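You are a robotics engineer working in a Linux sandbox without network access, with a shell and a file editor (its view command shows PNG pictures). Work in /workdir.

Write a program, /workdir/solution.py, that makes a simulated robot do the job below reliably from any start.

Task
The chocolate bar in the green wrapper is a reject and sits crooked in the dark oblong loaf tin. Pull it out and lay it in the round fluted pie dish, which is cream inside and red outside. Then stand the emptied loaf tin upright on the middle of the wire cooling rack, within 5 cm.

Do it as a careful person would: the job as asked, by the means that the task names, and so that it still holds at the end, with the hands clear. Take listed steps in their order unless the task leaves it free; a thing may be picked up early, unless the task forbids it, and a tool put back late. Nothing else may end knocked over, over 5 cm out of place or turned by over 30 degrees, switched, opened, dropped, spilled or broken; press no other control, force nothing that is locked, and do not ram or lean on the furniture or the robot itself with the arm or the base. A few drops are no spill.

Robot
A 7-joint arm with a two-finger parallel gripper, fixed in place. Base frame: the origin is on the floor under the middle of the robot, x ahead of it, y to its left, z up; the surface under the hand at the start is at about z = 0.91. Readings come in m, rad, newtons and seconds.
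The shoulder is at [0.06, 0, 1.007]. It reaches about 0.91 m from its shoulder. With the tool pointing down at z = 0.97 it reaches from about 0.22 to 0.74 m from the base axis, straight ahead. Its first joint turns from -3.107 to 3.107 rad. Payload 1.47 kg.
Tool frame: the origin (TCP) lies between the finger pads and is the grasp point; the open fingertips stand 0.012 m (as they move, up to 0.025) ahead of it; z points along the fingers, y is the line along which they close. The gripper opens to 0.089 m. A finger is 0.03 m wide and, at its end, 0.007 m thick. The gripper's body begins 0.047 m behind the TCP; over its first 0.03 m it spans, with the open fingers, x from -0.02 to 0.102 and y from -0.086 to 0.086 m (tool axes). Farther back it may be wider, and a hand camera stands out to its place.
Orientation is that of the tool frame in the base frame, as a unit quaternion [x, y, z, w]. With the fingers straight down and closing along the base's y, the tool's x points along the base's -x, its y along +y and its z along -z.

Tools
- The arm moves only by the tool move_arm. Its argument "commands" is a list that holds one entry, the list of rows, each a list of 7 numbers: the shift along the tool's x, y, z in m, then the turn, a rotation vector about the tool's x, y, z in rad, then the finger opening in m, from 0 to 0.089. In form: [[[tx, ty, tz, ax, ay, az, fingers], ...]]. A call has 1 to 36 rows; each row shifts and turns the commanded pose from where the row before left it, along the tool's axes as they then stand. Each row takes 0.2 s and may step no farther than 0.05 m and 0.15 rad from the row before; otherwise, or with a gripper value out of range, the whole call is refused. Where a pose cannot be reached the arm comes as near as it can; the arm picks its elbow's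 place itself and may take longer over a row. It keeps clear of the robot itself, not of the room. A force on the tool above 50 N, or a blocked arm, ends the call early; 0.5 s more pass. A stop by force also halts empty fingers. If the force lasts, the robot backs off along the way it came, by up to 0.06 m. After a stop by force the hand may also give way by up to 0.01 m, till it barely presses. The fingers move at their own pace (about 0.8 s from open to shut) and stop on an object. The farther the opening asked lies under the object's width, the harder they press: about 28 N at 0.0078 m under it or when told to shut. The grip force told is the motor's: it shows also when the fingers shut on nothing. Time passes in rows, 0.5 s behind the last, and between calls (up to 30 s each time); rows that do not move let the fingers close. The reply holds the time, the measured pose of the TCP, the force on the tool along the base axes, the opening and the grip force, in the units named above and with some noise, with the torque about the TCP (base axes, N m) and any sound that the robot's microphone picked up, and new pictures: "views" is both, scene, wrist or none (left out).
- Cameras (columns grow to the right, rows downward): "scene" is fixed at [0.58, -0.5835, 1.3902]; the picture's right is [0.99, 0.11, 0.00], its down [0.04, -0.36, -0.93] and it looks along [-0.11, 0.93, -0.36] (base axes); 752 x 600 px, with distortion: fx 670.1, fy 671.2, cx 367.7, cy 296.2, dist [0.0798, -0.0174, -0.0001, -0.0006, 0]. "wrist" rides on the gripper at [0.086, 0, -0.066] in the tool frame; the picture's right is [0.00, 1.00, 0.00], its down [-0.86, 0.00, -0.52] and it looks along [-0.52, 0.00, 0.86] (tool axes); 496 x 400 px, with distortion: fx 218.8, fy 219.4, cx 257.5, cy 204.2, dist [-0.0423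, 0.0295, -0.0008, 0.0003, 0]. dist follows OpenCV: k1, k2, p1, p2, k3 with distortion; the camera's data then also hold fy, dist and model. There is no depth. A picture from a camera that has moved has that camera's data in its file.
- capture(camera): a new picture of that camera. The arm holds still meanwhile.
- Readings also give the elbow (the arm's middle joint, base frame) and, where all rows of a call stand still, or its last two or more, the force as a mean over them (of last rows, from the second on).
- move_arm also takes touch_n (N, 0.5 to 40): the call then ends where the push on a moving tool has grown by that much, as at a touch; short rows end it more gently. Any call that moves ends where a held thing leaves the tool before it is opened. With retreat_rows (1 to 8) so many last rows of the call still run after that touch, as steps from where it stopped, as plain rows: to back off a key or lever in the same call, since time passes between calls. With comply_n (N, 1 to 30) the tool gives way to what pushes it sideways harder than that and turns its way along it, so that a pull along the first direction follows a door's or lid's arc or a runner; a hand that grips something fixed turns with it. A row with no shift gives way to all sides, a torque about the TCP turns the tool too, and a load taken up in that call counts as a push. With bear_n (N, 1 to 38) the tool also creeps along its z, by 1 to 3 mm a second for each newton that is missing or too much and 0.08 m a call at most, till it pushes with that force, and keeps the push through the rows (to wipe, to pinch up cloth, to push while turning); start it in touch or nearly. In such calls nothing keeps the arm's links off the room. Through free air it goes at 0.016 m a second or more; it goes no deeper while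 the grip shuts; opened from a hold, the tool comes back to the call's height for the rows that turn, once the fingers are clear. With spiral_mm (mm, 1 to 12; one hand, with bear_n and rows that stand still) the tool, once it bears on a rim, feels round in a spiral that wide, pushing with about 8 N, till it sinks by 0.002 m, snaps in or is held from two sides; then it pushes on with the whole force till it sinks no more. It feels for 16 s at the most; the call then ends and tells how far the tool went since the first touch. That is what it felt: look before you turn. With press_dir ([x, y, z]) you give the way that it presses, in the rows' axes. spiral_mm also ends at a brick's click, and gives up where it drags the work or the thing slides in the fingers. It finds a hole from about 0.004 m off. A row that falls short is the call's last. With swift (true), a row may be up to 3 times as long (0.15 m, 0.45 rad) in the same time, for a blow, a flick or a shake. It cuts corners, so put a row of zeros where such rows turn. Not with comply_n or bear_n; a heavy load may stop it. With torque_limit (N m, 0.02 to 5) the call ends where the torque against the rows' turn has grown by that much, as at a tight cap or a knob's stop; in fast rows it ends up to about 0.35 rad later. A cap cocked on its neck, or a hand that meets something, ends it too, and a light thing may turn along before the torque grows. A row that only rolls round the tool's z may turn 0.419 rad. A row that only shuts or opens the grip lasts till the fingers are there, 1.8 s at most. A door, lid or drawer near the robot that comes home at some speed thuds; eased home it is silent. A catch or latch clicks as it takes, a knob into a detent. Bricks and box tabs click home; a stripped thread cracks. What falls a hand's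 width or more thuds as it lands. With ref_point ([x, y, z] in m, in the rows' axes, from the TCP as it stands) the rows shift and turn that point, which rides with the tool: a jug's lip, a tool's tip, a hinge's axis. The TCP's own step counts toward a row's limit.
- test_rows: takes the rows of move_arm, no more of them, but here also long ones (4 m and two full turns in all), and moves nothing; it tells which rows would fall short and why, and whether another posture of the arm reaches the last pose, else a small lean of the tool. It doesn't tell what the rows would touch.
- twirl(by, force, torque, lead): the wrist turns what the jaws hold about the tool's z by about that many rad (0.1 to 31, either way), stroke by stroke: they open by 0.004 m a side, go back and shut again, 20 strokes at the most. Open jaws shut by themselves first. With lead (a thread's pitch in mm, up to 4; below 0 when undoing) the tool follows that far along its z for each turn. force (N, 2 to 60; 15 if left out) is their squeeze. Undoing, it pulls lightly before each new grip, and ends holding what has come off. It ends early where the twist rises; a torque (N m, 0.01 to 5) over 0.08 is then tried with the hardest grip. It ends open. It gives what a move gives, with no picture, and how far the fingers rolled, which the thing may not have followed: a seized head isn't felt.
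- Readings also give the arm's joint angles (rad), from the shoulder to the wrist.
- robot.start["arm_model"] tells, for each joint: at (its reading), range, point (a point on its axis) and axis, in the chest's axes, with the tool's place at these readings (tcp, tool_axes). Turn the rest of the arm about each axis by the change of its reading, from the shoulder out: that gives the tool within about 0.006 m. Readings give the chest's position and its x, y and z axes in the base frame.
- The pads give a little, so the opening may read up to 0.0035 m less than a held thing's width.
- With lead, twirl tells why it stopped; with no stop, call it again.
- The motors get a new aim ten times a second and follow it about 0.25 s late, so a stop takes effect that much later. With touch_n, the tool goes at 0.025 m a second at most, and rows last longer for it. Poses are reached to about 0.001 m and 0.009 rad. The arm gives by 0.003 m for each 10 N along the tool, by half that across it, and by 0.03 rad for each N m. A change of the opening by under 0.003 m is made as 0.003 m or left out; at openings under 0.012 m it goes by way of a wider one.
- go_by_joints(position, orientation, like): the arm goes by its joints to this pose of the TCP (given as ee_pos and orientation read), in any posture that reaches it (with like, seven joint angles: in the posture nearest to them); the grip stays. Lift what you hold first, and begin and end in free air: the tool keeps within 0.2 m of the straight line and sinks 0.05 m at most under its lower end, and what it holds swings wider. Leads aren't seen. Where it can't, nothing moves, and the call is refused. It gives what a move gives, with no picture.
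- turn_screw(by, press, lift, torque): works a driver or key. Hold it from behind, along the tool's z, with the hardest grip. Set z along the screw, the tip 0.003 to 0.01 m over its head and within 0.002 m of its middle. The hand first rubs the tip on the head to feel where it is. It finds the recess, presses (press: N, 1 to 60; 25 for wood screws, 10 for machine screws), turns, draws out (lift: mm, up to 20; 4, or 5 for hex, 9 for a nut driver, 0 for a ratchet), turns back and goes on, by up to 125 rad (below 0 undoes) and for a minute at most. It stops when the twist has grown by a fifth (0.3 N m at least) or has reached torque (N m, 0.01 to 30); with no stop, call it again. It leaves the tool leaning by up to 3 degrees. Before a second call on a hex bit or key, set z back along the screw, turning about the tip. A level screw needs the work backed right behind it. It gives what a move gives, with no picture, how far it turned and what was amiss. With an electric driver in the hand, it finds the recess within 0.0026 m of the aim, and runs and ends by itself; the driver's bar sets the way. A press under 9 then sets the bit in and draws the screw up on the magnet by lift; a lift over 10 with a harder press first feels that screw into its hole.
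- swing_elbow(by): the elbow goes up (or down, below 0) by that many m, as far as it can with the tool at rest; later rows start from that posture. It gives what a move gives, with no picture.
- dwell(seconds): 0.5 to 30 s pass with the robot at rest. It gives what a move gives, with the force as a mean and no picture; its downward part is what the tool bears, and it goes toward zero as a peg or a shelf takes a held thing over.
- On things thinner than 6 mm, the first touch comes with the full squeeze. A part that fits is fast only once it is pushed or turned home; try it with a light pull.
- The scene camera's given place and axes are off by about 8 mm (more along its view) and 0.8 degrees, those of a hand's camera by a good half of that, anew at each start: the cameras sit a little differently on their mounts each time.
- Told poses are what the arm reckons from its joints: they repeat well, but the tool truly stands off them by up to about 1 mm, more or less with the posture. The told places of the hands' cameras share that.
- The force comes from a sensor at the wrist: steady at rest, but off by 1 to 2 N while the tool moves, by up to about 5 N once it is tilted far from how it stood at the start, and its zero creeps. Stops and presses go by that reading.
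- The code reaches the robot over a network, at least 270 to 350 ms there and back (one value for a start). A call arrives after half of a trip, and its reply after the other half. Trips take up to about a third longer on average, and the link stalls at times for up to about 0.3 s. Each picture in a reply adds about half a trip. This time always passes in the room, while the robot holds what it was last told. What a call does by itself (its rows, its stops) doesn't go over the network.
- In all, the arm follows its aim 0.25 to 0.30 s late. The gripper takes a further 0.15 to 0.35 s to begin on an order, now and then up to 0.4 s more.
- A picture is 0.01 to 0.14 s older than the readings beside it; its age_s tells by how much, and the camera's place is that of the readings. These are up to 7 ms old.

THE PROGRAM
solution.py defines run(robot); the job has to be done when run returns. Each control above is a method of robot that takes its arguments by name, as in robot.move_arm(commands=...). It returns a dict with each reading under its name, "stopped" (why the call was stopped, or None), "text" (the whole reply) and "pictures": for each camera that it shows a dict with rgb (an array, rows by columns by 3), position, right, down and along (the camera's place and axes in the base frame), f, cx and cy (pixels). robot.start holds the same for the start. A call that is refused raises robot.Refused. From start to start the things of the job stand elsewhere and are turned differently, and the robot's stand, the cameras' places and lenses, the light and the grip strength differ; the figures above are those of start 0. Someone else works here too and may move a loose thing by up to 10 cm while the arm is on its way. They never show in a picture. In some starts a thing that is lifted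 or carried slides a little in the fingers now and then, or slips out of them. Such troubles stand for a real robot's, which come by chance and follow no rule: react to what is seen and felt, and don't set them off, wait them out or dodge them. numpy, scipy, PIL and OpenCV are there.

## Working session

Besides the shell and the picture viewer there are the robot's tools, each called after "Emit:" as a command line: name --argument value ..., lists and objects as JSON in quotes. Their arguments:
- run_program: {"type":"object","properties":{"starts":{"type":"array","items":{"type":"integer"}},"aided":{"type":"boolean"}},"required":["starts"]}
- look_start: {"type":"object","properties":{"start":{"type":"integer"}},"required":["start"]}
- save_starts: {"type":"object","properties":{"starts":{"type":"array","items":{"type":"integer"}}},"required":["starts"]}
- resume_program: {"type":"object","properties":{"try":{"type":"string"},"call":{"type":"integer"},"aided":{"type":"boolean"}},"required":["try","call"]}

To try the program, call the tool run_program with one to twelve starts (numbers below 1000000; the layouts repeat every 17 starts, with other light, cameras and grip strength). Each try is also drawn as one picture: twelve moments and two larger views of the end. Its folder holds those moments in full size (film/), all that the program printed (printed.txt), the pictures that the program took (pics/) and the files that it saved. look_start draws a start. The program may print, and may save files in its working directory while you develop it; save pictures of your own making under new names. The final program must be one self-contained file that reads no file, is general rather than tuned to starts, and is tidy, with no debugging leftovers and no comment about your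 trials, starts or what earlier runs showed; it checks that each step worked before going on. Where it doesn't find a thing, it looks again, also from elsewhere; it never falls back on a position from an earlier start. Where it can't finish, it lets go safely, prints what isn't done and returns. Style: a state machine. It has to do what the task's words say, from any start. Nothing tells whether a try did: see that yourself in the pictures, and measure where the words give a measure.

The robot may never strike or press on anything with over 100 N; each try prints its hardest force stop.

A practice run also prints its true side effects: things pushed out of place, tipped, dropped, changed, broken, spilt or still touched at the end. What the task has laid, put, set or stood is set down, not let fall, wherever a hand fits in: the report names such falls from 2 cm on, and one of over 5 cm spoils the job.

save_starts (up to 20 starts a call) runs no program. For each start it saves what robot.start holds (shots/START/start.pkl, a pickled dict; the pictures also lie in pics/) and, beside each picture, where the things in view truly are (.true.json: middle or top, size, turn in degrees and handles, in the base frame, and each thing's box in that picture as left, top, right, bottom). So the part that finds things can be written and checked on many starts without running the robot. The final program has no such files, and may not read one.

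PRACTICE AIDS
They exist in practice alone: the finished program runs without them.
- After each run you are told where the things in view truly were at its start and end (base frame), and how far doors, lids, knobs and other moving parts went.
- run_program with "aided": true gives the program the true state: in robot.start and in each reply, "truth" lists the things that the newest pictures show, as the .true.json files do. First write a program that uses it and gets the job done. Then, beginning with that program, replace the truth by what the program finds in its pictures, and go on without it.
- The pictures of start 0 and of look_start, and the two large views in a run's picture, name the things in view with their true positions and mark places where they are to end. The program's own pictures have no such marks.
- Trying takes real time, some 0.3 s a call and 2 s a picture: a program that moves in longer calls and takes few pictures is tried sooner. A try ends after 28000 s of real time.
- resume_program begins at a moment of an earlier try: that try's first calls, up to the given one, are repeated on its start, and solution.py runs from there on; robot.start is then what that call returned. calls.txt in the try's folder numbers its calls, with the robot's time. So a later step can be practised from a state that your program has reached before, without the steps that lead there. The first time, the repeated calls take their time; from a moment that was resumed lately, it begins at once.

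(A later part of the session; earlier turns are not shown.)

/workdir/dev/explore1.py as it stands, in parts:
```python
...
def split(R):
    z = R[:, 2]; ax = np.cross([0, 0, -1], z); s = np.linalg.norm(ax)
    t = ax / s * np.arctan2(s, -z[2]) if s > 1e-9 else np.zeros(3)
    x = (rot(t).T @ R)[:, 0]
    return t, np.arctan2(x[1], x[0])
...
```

View /workdir/runs/019_start209/film.png

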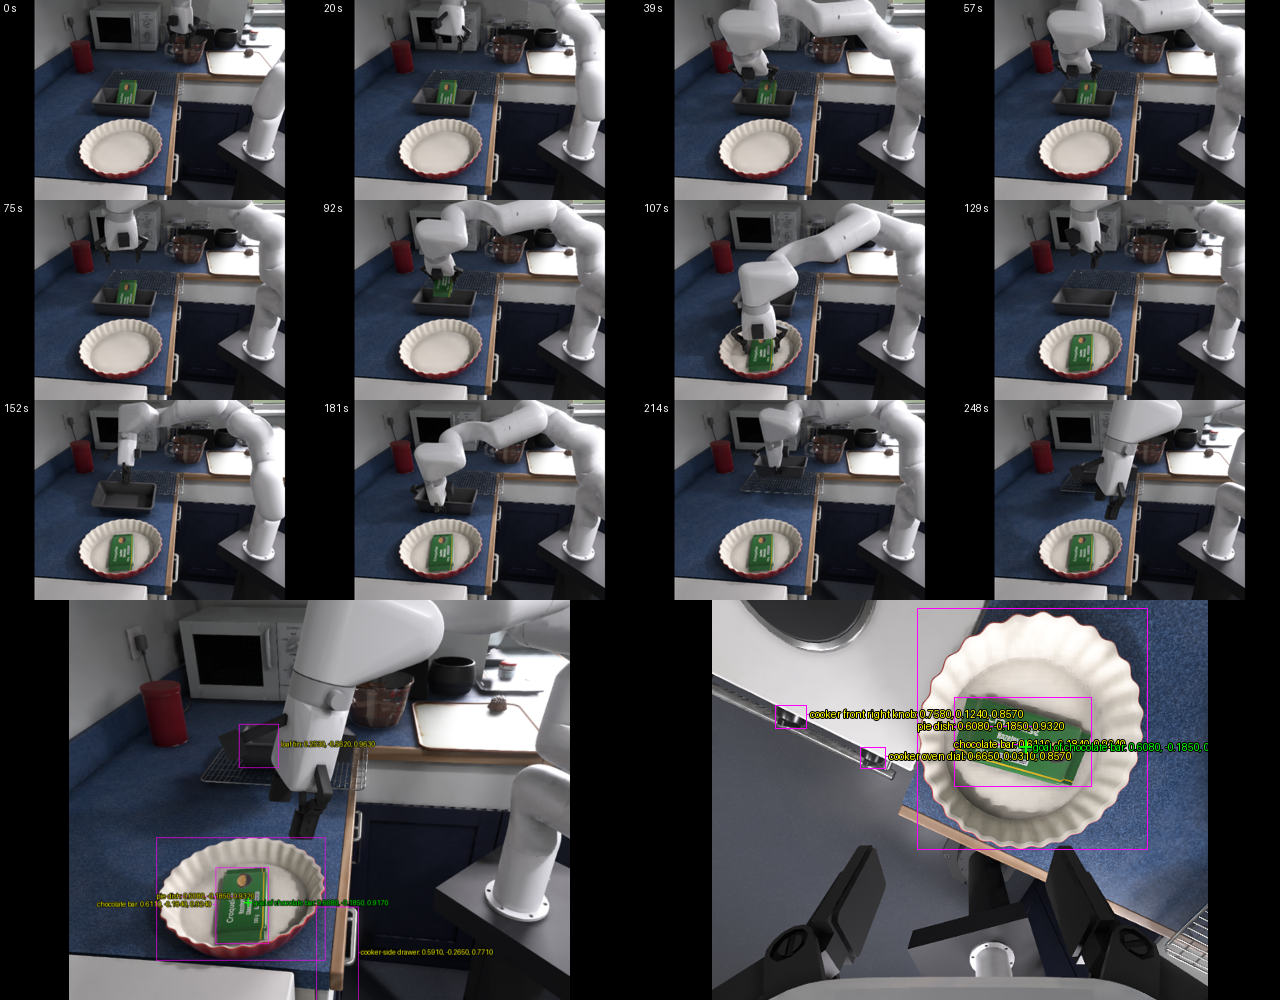

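Emit:
run_program --starts '[213,214,215,216,217,218,219,220]'

```text
start 213: the program ran to its end; ended at 260 s after 143 calls; force stops 0; side effects: chocolate was dropped, not set down; chocolate bar was let fall 9 cm into its place; picture: runs/020_start213/film.png
truly, at the start (base frame, m): chocolate bar middle [0.34, 0.381, 0.964], turned -45.0 degrees; pie dish top [0.248, 0.644, 0.917], turned 50.0 degrees; loaf tin middle [0.325, 0.396, 0.945], turned 45.0 degrees; rack top [0.573, 0.233, 0.928], turned -45.0 degrees; cooker oven dial middle [-0.102, 0.594, 0.857], turned to 0.0 degrees (shut 0.0, open 260.0); pie dish middle [0.248, 0.644, 0.932], turned 50.0 degrees; cooker-side drawer middle [0.195, 0.52, 0.771], slid to 0.0 (shut 0.0, open 0.38)
truly, at the end (base frame, m): chocolate bar middle [0.247, 0.645, 0.924], turned -62.0 degrees; pie dish top [0.248, 0.644, 0.917], turned 50.0 degrees; loaf tin middle [0.573, 0.236, 0.963], turned -45.0 degrees; pie dish middle [0.248, 0.644, 0.932], turned 50.0 degrees; cooker-side drawer middle [0.195, 0.52, 0.771], slid to 0.0 (shut 0.0, open 0.38); cooker oven dial middle [-0.102, 0.594, 0.857], turned to 0.0 degrees (shut 0.0, open 260.0)
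truly, parts that move: cooker oven dial turns from 0 (shut) to 260 (open) degrees: 0 at the start, 0 to 0 on the way, 0 at the end; cooker-side drawer slides from 0 (shut) to 380 (open) mm: 0 at the start, 0 to 0 on the way, 0 at the end; corner drawer slides from 0 (shut) to 380 (open) mm: 0 at the start, 0 to 0 on the way, 0 at the end
The bar slipped out of the fingers; looking for it.
The bar slipped out of the fingers; looking for it.
Done: the bar lies in the dish and the tin stands on the middle of the rack.

start 214: the program ran to its end; ended at 190 s after 108 calls; force stops 0; side effects: none; picture: runs/020_start214/film.png
truly, at the start (base frame, m): chocolate bar middle [0.21, 0.338, 0.964], turned -141.0 degrees; pie dish top [0.305, 0.61, 0.917], turned 134.0 degrees; loaf tin middle [0.227, 0.352, 0.945], turned -51.0 degrees; rack top [0.643, 0.234, 0.928], turned -45.0 degrees
truly, at the end (base frame, m): chocolate bar middle [0.306, 0.612, 0.924], turned -127.0 degrees; pie dish top [0.305, 0.61, 0.917], turned 134.0 degrees; loaf tin middle [0.642, 0.236, 0.963], turned -45.0 degrees; pie dish middle [0.305, 0.61, 0.932], turned 134.0 degrees; cooker-side drawer middle [0.265, 0.52, 0.771], slid to 0.0 (shut 0.0, open 0.38); cooker oven dial middle [-0.031, 0.594, 0.857], turned to 0.0 degrees (shut 0.0, open 260.0)
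truly, parts that move: cooker-side drawer slides from 0 (shut) to 380 (open) mm: 0 at the start, 0 to 0 on the way, 0 at the end; cooker oven dial turns from 0 (shut) to 260 (open) degrees: 0 at the start, 0 to 0 on the way, 0 at the end; corner drawer slides from 0 (shut) to 380 (open) mm: 0 at the start, 0 to 0 on the way, 0 at the end
Done: the bar lies in the dish and the tin stands on the middle of the rack.

start 215: the program ran to its end; ended at 469 s after 240 calls; force stops 0; side effects: none; picture: runs/020_start215/film.png
truly, at the start (base frame, m): chocolate bar middle [0.352, 0.35, 0.964], turned -42.0 degrees; pie dish top [0.212, 0.594, 0.917], turned -45.0 degrees; loaf tin middle [0.336, 0.364, 0.945], turned 48.0 degrees; rack top [0.525, 0.222, 0.928], turned 48.0 degrees; pie dish middle [0.212, 0.594, 0.932], turned -45.0 degrees; cooker oven dial middle [-0.066, 0.63, 0.857], turned to 0.0 degrees (shut 0.0, open 260.0); cooker-side drawer middle [0.23, 0.556, 0.771], slid to 0.0 (shut 0.0, open 0.38)
truly, at the end (base frame, m): chocolate bar middle [0.214, 0.594, 0.924], turned -29.0 degrees; pie dish top [0.212, 0.594, 0.917], turned -45.0 degrees; loaf tin middle [0.336, 0.364, 0.945], turned 48.0 degrees; rack top [0.525, 0.222, 0.928], turned 48.0 degrees; cooling rack middle [0.525, 0.222, 0.919], turned 48.0 degrees; corner drawer middle [0.488, 0.297, 0.77], slid to 0.0 (shut 0.0, open 0.38); pie dish middle [0.212, 0.594, 0.932], turned -45.0 degrees
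truly, parts that move: cooker oven dial turns from 0 (shut) to 260 (open) degrees: 0 at the start, 0 to 0 on the way, 0 at the end; cooker-side drawer slides from 0 (shut) to 380 (open) mm: 0 at the start, 0 to 0 on the way, 0 at the end; corner drawer slides from 0 (shut) to 380 (open) mm: 0 at the start, 0 to 0 on the way, 0 at the end; cooker front right knob turns from 180 (shut) to 0 (open) degrees: 180 at the start, 180 to 180 on the way, 180 at the end
The tin isn't where it was; looking again.
The tin isn't where it was; looking again.
The tin isn't where it was; looking again.
The tin isn't where it was; looking again.
The tin isn't where it was; looking again.
The tin isn't where it was; looking again.
The tin isn't where it was; looking again.
The tin isn't where it was; looking again.
The tin isn't where it was; looking again.
The tin isn't where it was; looking again.
The tin isn't where it was; looking again.
The tin isn't where it was; looking again.
The tin isn't where it was; looking again.
The tin isn't where it was; looking again.
The tin isn't where it was; looking again.
The tin isn't where it was; looking again.
Not done: the loaf tin isn't known to stand on the middle of the rack.

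start 216: the program ran to its end; ended at 239 s after 125 calls; force stops 0; side effects: none; picture: runs/020_start216/film.png
truly, at the start (base frame, m): chocolate bar middle [0.317, 0.412, 0.964], turned 145.0 degrees; pie dish top [0.188, 0.586, 0.917], turned -130.0 degrees; loaf tin middle [0.334, 0.4, 0.945], turned -125.0 degrees; rack top [0.62, 0.226, 0.928], turned -47.0 degrees; pie dish middle [0.188, 0.586, 0.932], turned -130.0 degrees; cooker-side drawer middle [0.195, 0.52, 0.771], slid to 0.0 (shut 0.0, open 0.38)
truly, at the end (base frame, m): chocolate bar middle [0.187, 0.586, 0.924], turned -177.0 degrees; pie dish top [0.188, 0.586, 0.917], turned -130.0 degrees; loaf tin middle [0.616, 0.224, 0.963], turned 133.0 degrees; rack top [0.62, 0.226, 0.928], turned -47.0 degrees; pie dish middle [0.188, 0.586, 0.932], turned -130.0 degrees
truly, parts that move: cooker-side drawer slides from 0 (shut) to 380 (open) mm: 0 at the start, 0 to 0 on the way, 0 at the end; corner drawer slides from 0 (shut) to 380 (open) mm: 0 at the start, 0 to 0 on the way, 0 at the end; cooker oven dial turns from 0 (shut) to 260 (open) degrees: 0 at the start, 0 to 0 on the way, 0 at the end; cooker front right knob turns from 180 (shut) to 0 (open) degrees: 180 at the start, 180 to 180 on the way, 180 at the end
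The tin doesn't hang by its middle; setting it down.
Done: the bar lies in the dish and the tin stands on the middle of the rack.

start 217: the program ran to its end; ended at 186 s after 103 calls; force stops 0; side effects: none; picture: runs/020_start217/film.png
truly, at the start (base frame, m): chocolate bar middle [0.421, 0.404, 0.964], turned -55.0 degrees; pie dish top [0.299, 0.646, 0.917], turned 136.0 degrees; loaf tin middle [0.409, 0.422, 0.945], turned 35.0 degrees; rack top [0.677, 0.19, 0.928], turned -43.0 degrees; cooker oven dial middle [-0.066, 0.559, 0.857], turned to 0.0 degrees (shut 0.0, open 260.0); pie dish middle [0.299, 0.646, 0.932], turned 136.0 degrees
truly, at the end (base frame, m): chocolate bar middle [0.299, 0.645, 0.924], turned -65.0 degrees; pie dish top [0.299, 0.646, 0.917], turned 136.0 degrees; loaf tin middle [0.676, 0.191, 0.963], turned -43.0 degrees; pie dish middle [0.299, 0.646, 0.932], turned 136.0 degrees; cooker-side drawer middle [0.23, 0.485, 0.771], slid to 0.0 (shut 0.0, open 0.38)
truly, parts that move: cooker oven dial turns from 0 (shut) to 260 (open) degrees: 0 at the start, 0 to 0 on the way, 0 at the end; corner drawer slides from 0 (shut) to 380 (open) mm: 0 at the start, 0 to 0 on the way, 0 at the end; cooker-side drawer slides from 0 (shut) to 380 (open) mm: 0 at the start, 0 to 0 on the way, 0 at the end; microwave power dial turns from -60 (shut) to 60 (open) degrees: 60 at the start, 60 to 60 on the way, 60 at the end; microwave timer dial turns from 0 (shut) to 270 (open) degrees: 0 at the start, 0 to 0 on the way, 0 at the end
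Done: the bar lies in the dish and the tin stands on the middle of the rack.

start 218: the program ran to its end; ended at 255 s after 139 calls; force stops 0; side effects: none; picture: runs/020_start218/film.png
truly, at the start (base frame, m): chocolate bar middle [0.305, 0.416, 0.964], turned -45.0 degrees; pie dish top [0.174, 0.646, 0.917], turned -132.0 degrees; loaf tin middle [0.29, 0.431, 0.945], turned 45.0 degrees; rack top [0.486, 0.271, 0.928], turned 51.0 degrees; cooling rack middle [0.486, 0.271, 0.919], turned 51.0 degrees; pie dish middle [0.174, 0.646, 0.932], turned -132.0 degrees
truly, at the end (base frame, m): chocolate bar middle [0.171, 0.649, 0.924], turned -40.0 degrees; pie dish top [0.174, 0.646, 0.917], turned -132.0 degrees; loaf tin middle [0.488, 0.272, 0.963], turned 53.0 degrees; pie dish middle [0.174, 0.646, 0.932], turned -132.0 degrees; cooker-side drawer middle [0.159, 0.555, 0.771], slid to 0.0 (shut 0.0, open 0.38); cooker oven dial middle [-0.137, 0.63, 0.857], turned to 0.0 degrees (shut 0.0, open 260.0)
truly, parts that move: corner drawer slides from 0 (shut) to 380 (open) mm: 0 at the start, 0 to 0 on the way, 0 at the end; cooker-side drawer slides from 0 (shut) to 380 (open) mm: 0 at the start, 0 to 0 on the way, 0 at the end; cooker oven dial turns from 0 (shut) to 260 (open) degrees: 0 at the start, 0 to 0 on the way, 0 at the end; microwave timer dial turns from 0 (shut) to 270 (open) degrees: 0 at the start, 0 to 0 on the way, 0 at the end; microwave power dial turns from -60 (shut) to 60 (open) degrees: 60 at the start, 60 to 60 on the way, 60 at the end
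The bar slipped out of the fingers; looking for it.
The bar slipped out of the fingers; looking for it.
Done: the bar lies in the dish and the tin stands on the middle of the rack.

start 219: the program ran to its end; ended at 210 s after 117 calls; force stops 0; side effects: none; picture: runs/020_start219/film.png
truly, at the start (base frame, m): chocolate bar middle [0.376, 0.416, 0.964], turned -45.0 degrees; pie dish top [0.121, 0.542, 0.917], turned 122.0 degrees; loaf tin middle [0.36, 0.431, 0.945], turned 45.0 degrees; rack top [0.563, 0.274, 0.928], turned -129.0 degrees; cooling rack middle [0.563, 0.274, 0.919], turned -129.0 degrees
truly, at the end (base frame, m): chocolate bar middle [0.121, 0.541, 0.924], turned -22.0 degrees; pie dish top [0.121, 0.542, 0.917], turned 122.0 degrees; loaf tin middle [0.571, 0.282, 0.963], turned 37.0 degrees; pie dish middle [0.121, 0.542, 0.932], turned 122.0 degrees; cooker oven dial middle [-0.066, 0.63, 0.857], turned to 0.0 degrees (shut 0.0, open 260.0); cooker-side drawer middle [0.23, 0.556, 0.771], slid to 0.0 (shut 0.0, open 0.38)
truly, parts that move: corner drawer slides from 0 (shut) to 380 (open) mm: 0 at the start, 0 to 0 on the way, 0 at the end; cooker-side drawer slides from 0 (shut) to 380 (open) mm: 0 at the start, 0 to 0 on the way, 0 at the end; cooker oven dial turns from 0 (shut) to 260 (open) degrees: 0 at the start, 0 to 0 on the way, 0 at the end; cooker front right knob turns from 180 (shut) to 0 (open) degrees: 180 at the start, 180 to 180 on the way, 180 at the end; microwave timer dial turns from 0 (shut) to 270 (open) degrees: 0 at the start, 0 to 0 on the way, 0 at the end; microwave power dial turns from -60 (shut) to 60 (open) degrees: 60 at the start, 60 to 60 on the way,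 60 at the end
The tin isn't where it was; looking again.
Done: the bar lies in the dish and the tin stands on the middle of the rack.

start 220: the program ran to its end; ended at 190 s after 107 calls; force stops 0; side effects: none; picture: runs/020_start220/film.png
truly, at the start (base frame, m): chocolate bar middle [0.348, 0.376, 0.964], turned 131.0 degrees; pie dish top [0.282, 0.596, 0.917], turned -40.0 degrees; loaf tin middle [0.362, 0.359, 0.945], turned -139.0 degrees; rack top [0.696, 0.253, 0.928], turned -39.0 degrees; pie dish middle [0.282, 0.596, 0.932], turned -40.0 degrees
truly, at the end (base frame, m): chocolate bar middle [0.285, 0.597, 0.924], turned 160.0 degrees; pie dish top [0.282, 0.596, 0.917], turned -40.0 degrees; loaf tin middle [0.695, 0.251, 0.963], turned 140.0 degrees; pie dish middle [0.282, 0.596, 0.932], turned -40.0 degrees; cooker-side drawer middle [0.265, 0.52, 0.771], slid to 0.0 (shut 0.0, open 0.38); cooker oven dial middle [-0.031, 0.594, 0.857], turned to 0.0 degrees (shut 0.0, open 260.0)
truly, parts that move: corner drawer slides from 0 (shut) to 380 (open) mm: 0 at the start, 0 to 0 on the way, 0 at the end; cooker-side drawer slides from 0 (shut) to 380 (open) mm: 0 at the start, 0 to 0 on the way, 0 at the end; cooker oven dial turns from 0 (shut) to 260 (open) degrees: 0 at the start, 0 to 0 on the way, 0 at the end; cooker front right knob turns from 180 (shut) to 0 (open) degrees: 180 at the start, 180 to 180 on the way, 180 at the end
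Done: the bar lies in the dish and the tin stands on the middle of the rack.
```

```bash
cd /workdir && cut -c1-170 runs/020_start213/calls.txt | sed -n '34,100p'; ls runs/020_start213/pics | head -3; cut -c1-150 runs/020_start215/calls.txt | sed -n '62,80p'
```

```text
34 61.8 s move_arm
35 63.4 s go_by_joints
36 63.7 s capture
37 66.5 s go_by_joints
38 66.9 s capture
39 67.3 s capture
40 70.5 s move_arm
41 70.9 s capture
42 74.2 s go_by_joints
43 74.5 s capture
44 77.0 s move_arm
45 78.6 s go_by_joints
46 81.1 s move_arm
47 81.4 s capture
48 84.0 s move_arm
49 87.0 s move_arm
50 89.0 s move_arm
51 92.5 s move_arm
52 96.4 s move_arm
53 98.8 s move_arm
54 101.6 s move_arm
55 103.0 s move_arm
56 104.6 s go_by_joints
57 104.9 s capture
58 106.7 s go_by_joints
59 107.0 s capture
60 107.5 s capture
61 109.9 s move_arm
62 110.2 s capture
63 113.8 s move_arm
64 115.3 s go_by_joints
65 115.6 s capture
66 118.3 s move_arm
67 120.3 s go_by_joints
68 122.4 s move_arm
69 124.6 s move_arm
70 124.9 s capture
71 127.4 s move_arm
72 129.9 s move_arm
73 134.1 s move_arm
74 136.4 s move_arm
75 138.7 s move_arm
76 141.8 s move_arm
77 144.2 s move_arm
78 144.5 s capture
79 147.4 s move_arm
80 147.7 s capture
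81 153.4 s move_arm
82 155.3 s move_arm
83 158.2 s move_arm
84 159.6 s move_arm
85 162.1 s move_arm
86 163.8 s go_by_joints
87 164.1 s capture
88 165.8 s go_by_joints
89 166.2 s capture
90 166.7 s capture
91 169.1 s move_arm
92 169.4 s capture
93 172.9 s go_by_joints
94 173.2 s capture
95 176.1 s go_by_joints
96 176.4 s capture
97 179.4 s move_arm
98 181.4 s go_by_joints
99 183.9 s move_arm
100 184.2 s capture
000_scene.json
000_scene.png
000_wrist.json
62 114.0 s capture
63 117.2 s go_by_joints
64 117.6 s capture
65 120.4 s move_arm
66 122.2 s go_by_joints
67 124.7 s move_arm
68 125.0 s capture
69 127.3 s move_arm
70 130.9 s move_arm
71 132.9 s move_arm
72 135.1 s move_arm
73 137.2 s go_by_joints
74 137.6 s capture
75 141.1 s go_by_joints
76 141.3 s capture
77 144.7 s move_arm
78 147.3 s go_by_joints
79 149.9 s move_arm
80 150.2 s capture
```

```bash
cd /workdir && ls runs/020_start213/pics | grep png | tr '\n' ' '; echo; ls runs/020_start215/pics | grep png | tr '\n' ' ' | cut -c1-600; echo; cat runs/020_start215/pics/020_wrist.json | head -c 900; python3 - <<'E'
import cv2,glob,numpy as np
a=sorted(glob.glob('/workdir/runs/020_start213/pics/*_wrist.png')); b=sorted(glob.glob('/workdir/runs/020_start215/pics/*_wrist.png'))
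ims=[]
for f in a[17:21]+b[19:23]:
    im=cv2.resize(cv2.imread(f),(372,300)); cv2.putText(im,f.split('/')[-3][-3:]+' '+f.split('/')[-1][:3],(4,14),0,.5,(0,255,255),1); ims.append(im)
cv2.imwrite('/tmp/v1.png',np.vstack([np.hstack(ims[:4]),np.hstack(ims[4:])]))
E
```

```text
000_scene.png 000_wrist.png 003_wrist.png 006_wrist.png 008_wrist.png 011_wrist.png 013_wrist.png 016_wrist.png 018_wrist.png 021_wrist.png 022_wrist.png 024_wrist.png 027_wrist.png 033_wrist.png 046_wrist.png 048_wrist.png 049_wrist.png 052_wrist.png 054_wrist.png 059_wrist.png 073_wrist.png 075_wrist.png 077_wrist.png 079_wrist.png 083_wrist.png 089_wrist.png 100_wrist.png 102_wrist.png 111_wrist.png 113_wrist.png 114_wrist.png 116_wrist.png 119_wrist.png 121_wrist.png 126_wrist.png 128_wrist.png 135_wrist.png 138_wrist.png 142_wrist.png 145_wrist.png 148_wrist.png 152_wrist.png 155_wrist.png 164_wrist.png 167_wrist.png 169_wrist.png 171_wrist.png 172_wrist.png 174_wrist.png 
000_scene.png 000_wrist.png 003_wrist.png 006_wrist.png 008_wrist.png 011_wrist.png 013_wrist.png 016_wrist.png 018_wrist.png 020_wrist.png 022_wrist.png 024_wrist.png 027_wrist.png 033_wrist.png 042_wrist.png 044_wrist.png 053_wrist.png 056_wrist.png 057_wrist.png 059_wrist.png 063_wrist.png 066_wrist.png 071_wrist.png 079_wrist.png 081_wrist.png 086_wrist.png 094_wrist.png 096_wrist.png 101_wrist.png 109_wrist.png 111_wrist.png 116_wrist.png 123_wrist.png 125_wrist.png 130_wrist.png 137_wrist.png 139_wrist.png 144_wrist.png 151_wrist.png 153_wrist.png 158_wrist.png 165_wrist.png 167_wrist.pn

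{"position": [0.3489, 0.3523, 1.2098], "right": [-0.5817, -0.8134, -0.0009], "down": [-0.7827, 0.5595, 0.2727], "along": [-0.2213, 0.1594, -0.9621], "f": 218.8, "cx": 257.5, "cy": 204.2, "fy": 219.4, "dist": [-0.0423, 0.0295, -0.0008, 0.0003, 0], "model": "radial", "age_s": 0.08}
```

View /tmp/v1.png

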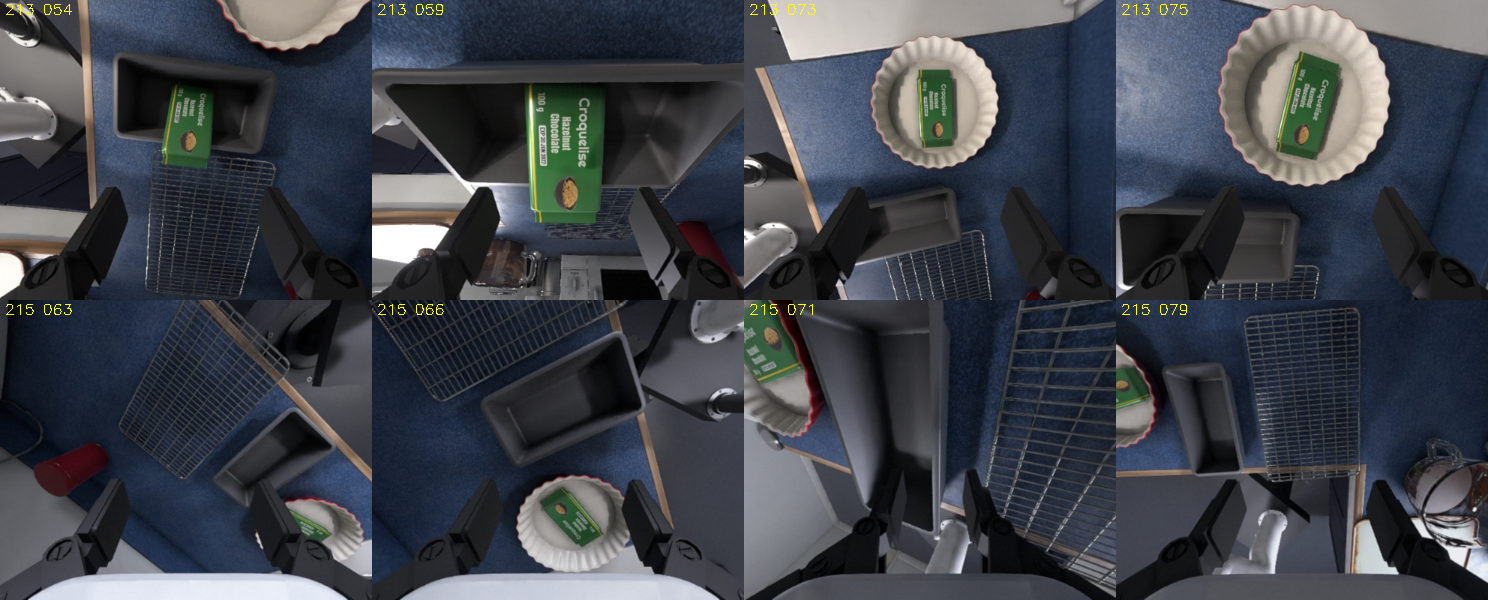

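```bash
cd /workdir && ls && ls src dev && wc -l src/*.py && md5sum solution.py
```

```text
dev
pics
runs
shots
solution.py
src
start0
dev:
70_job_debug.py.txt
build.sh
c1.py
c2.py
cams.py
collect.py
data.py
explore1.py
feat.py
lib.py
lib2.py
lst.py
m_scene0.png
m_scene1.png
m_scene2.png
m_scene3.png
m_wrist.png
mont.py
mounts.pkl
p1.py
r1.py
r2.py
r3.py
r4.py
s1.py
shapefit.py
shim.py
stress.py
stress2.py
stress3.py
stress4.py
t1.py
t2.py
t3.py
t4.py
t5.py
t6.py
test_sag.py
tile.py
truth.py
v1.py
z.png

src:
10_geometry.py
20_things.py
30_arm.py
40_sight.py
50_plans.py
60_eyes.py
70_job.py
  118 src/10_geometry.py
   38 src/20_things.py
  198 src/30_arm.py
  379 src/40_sight.py
  123 src/50_plans.py
  135 src/60_eyes.py
  337 src/70_job.py
 1328 total
9ec342d599d0068f858037323b0a8d07  solution.py
```

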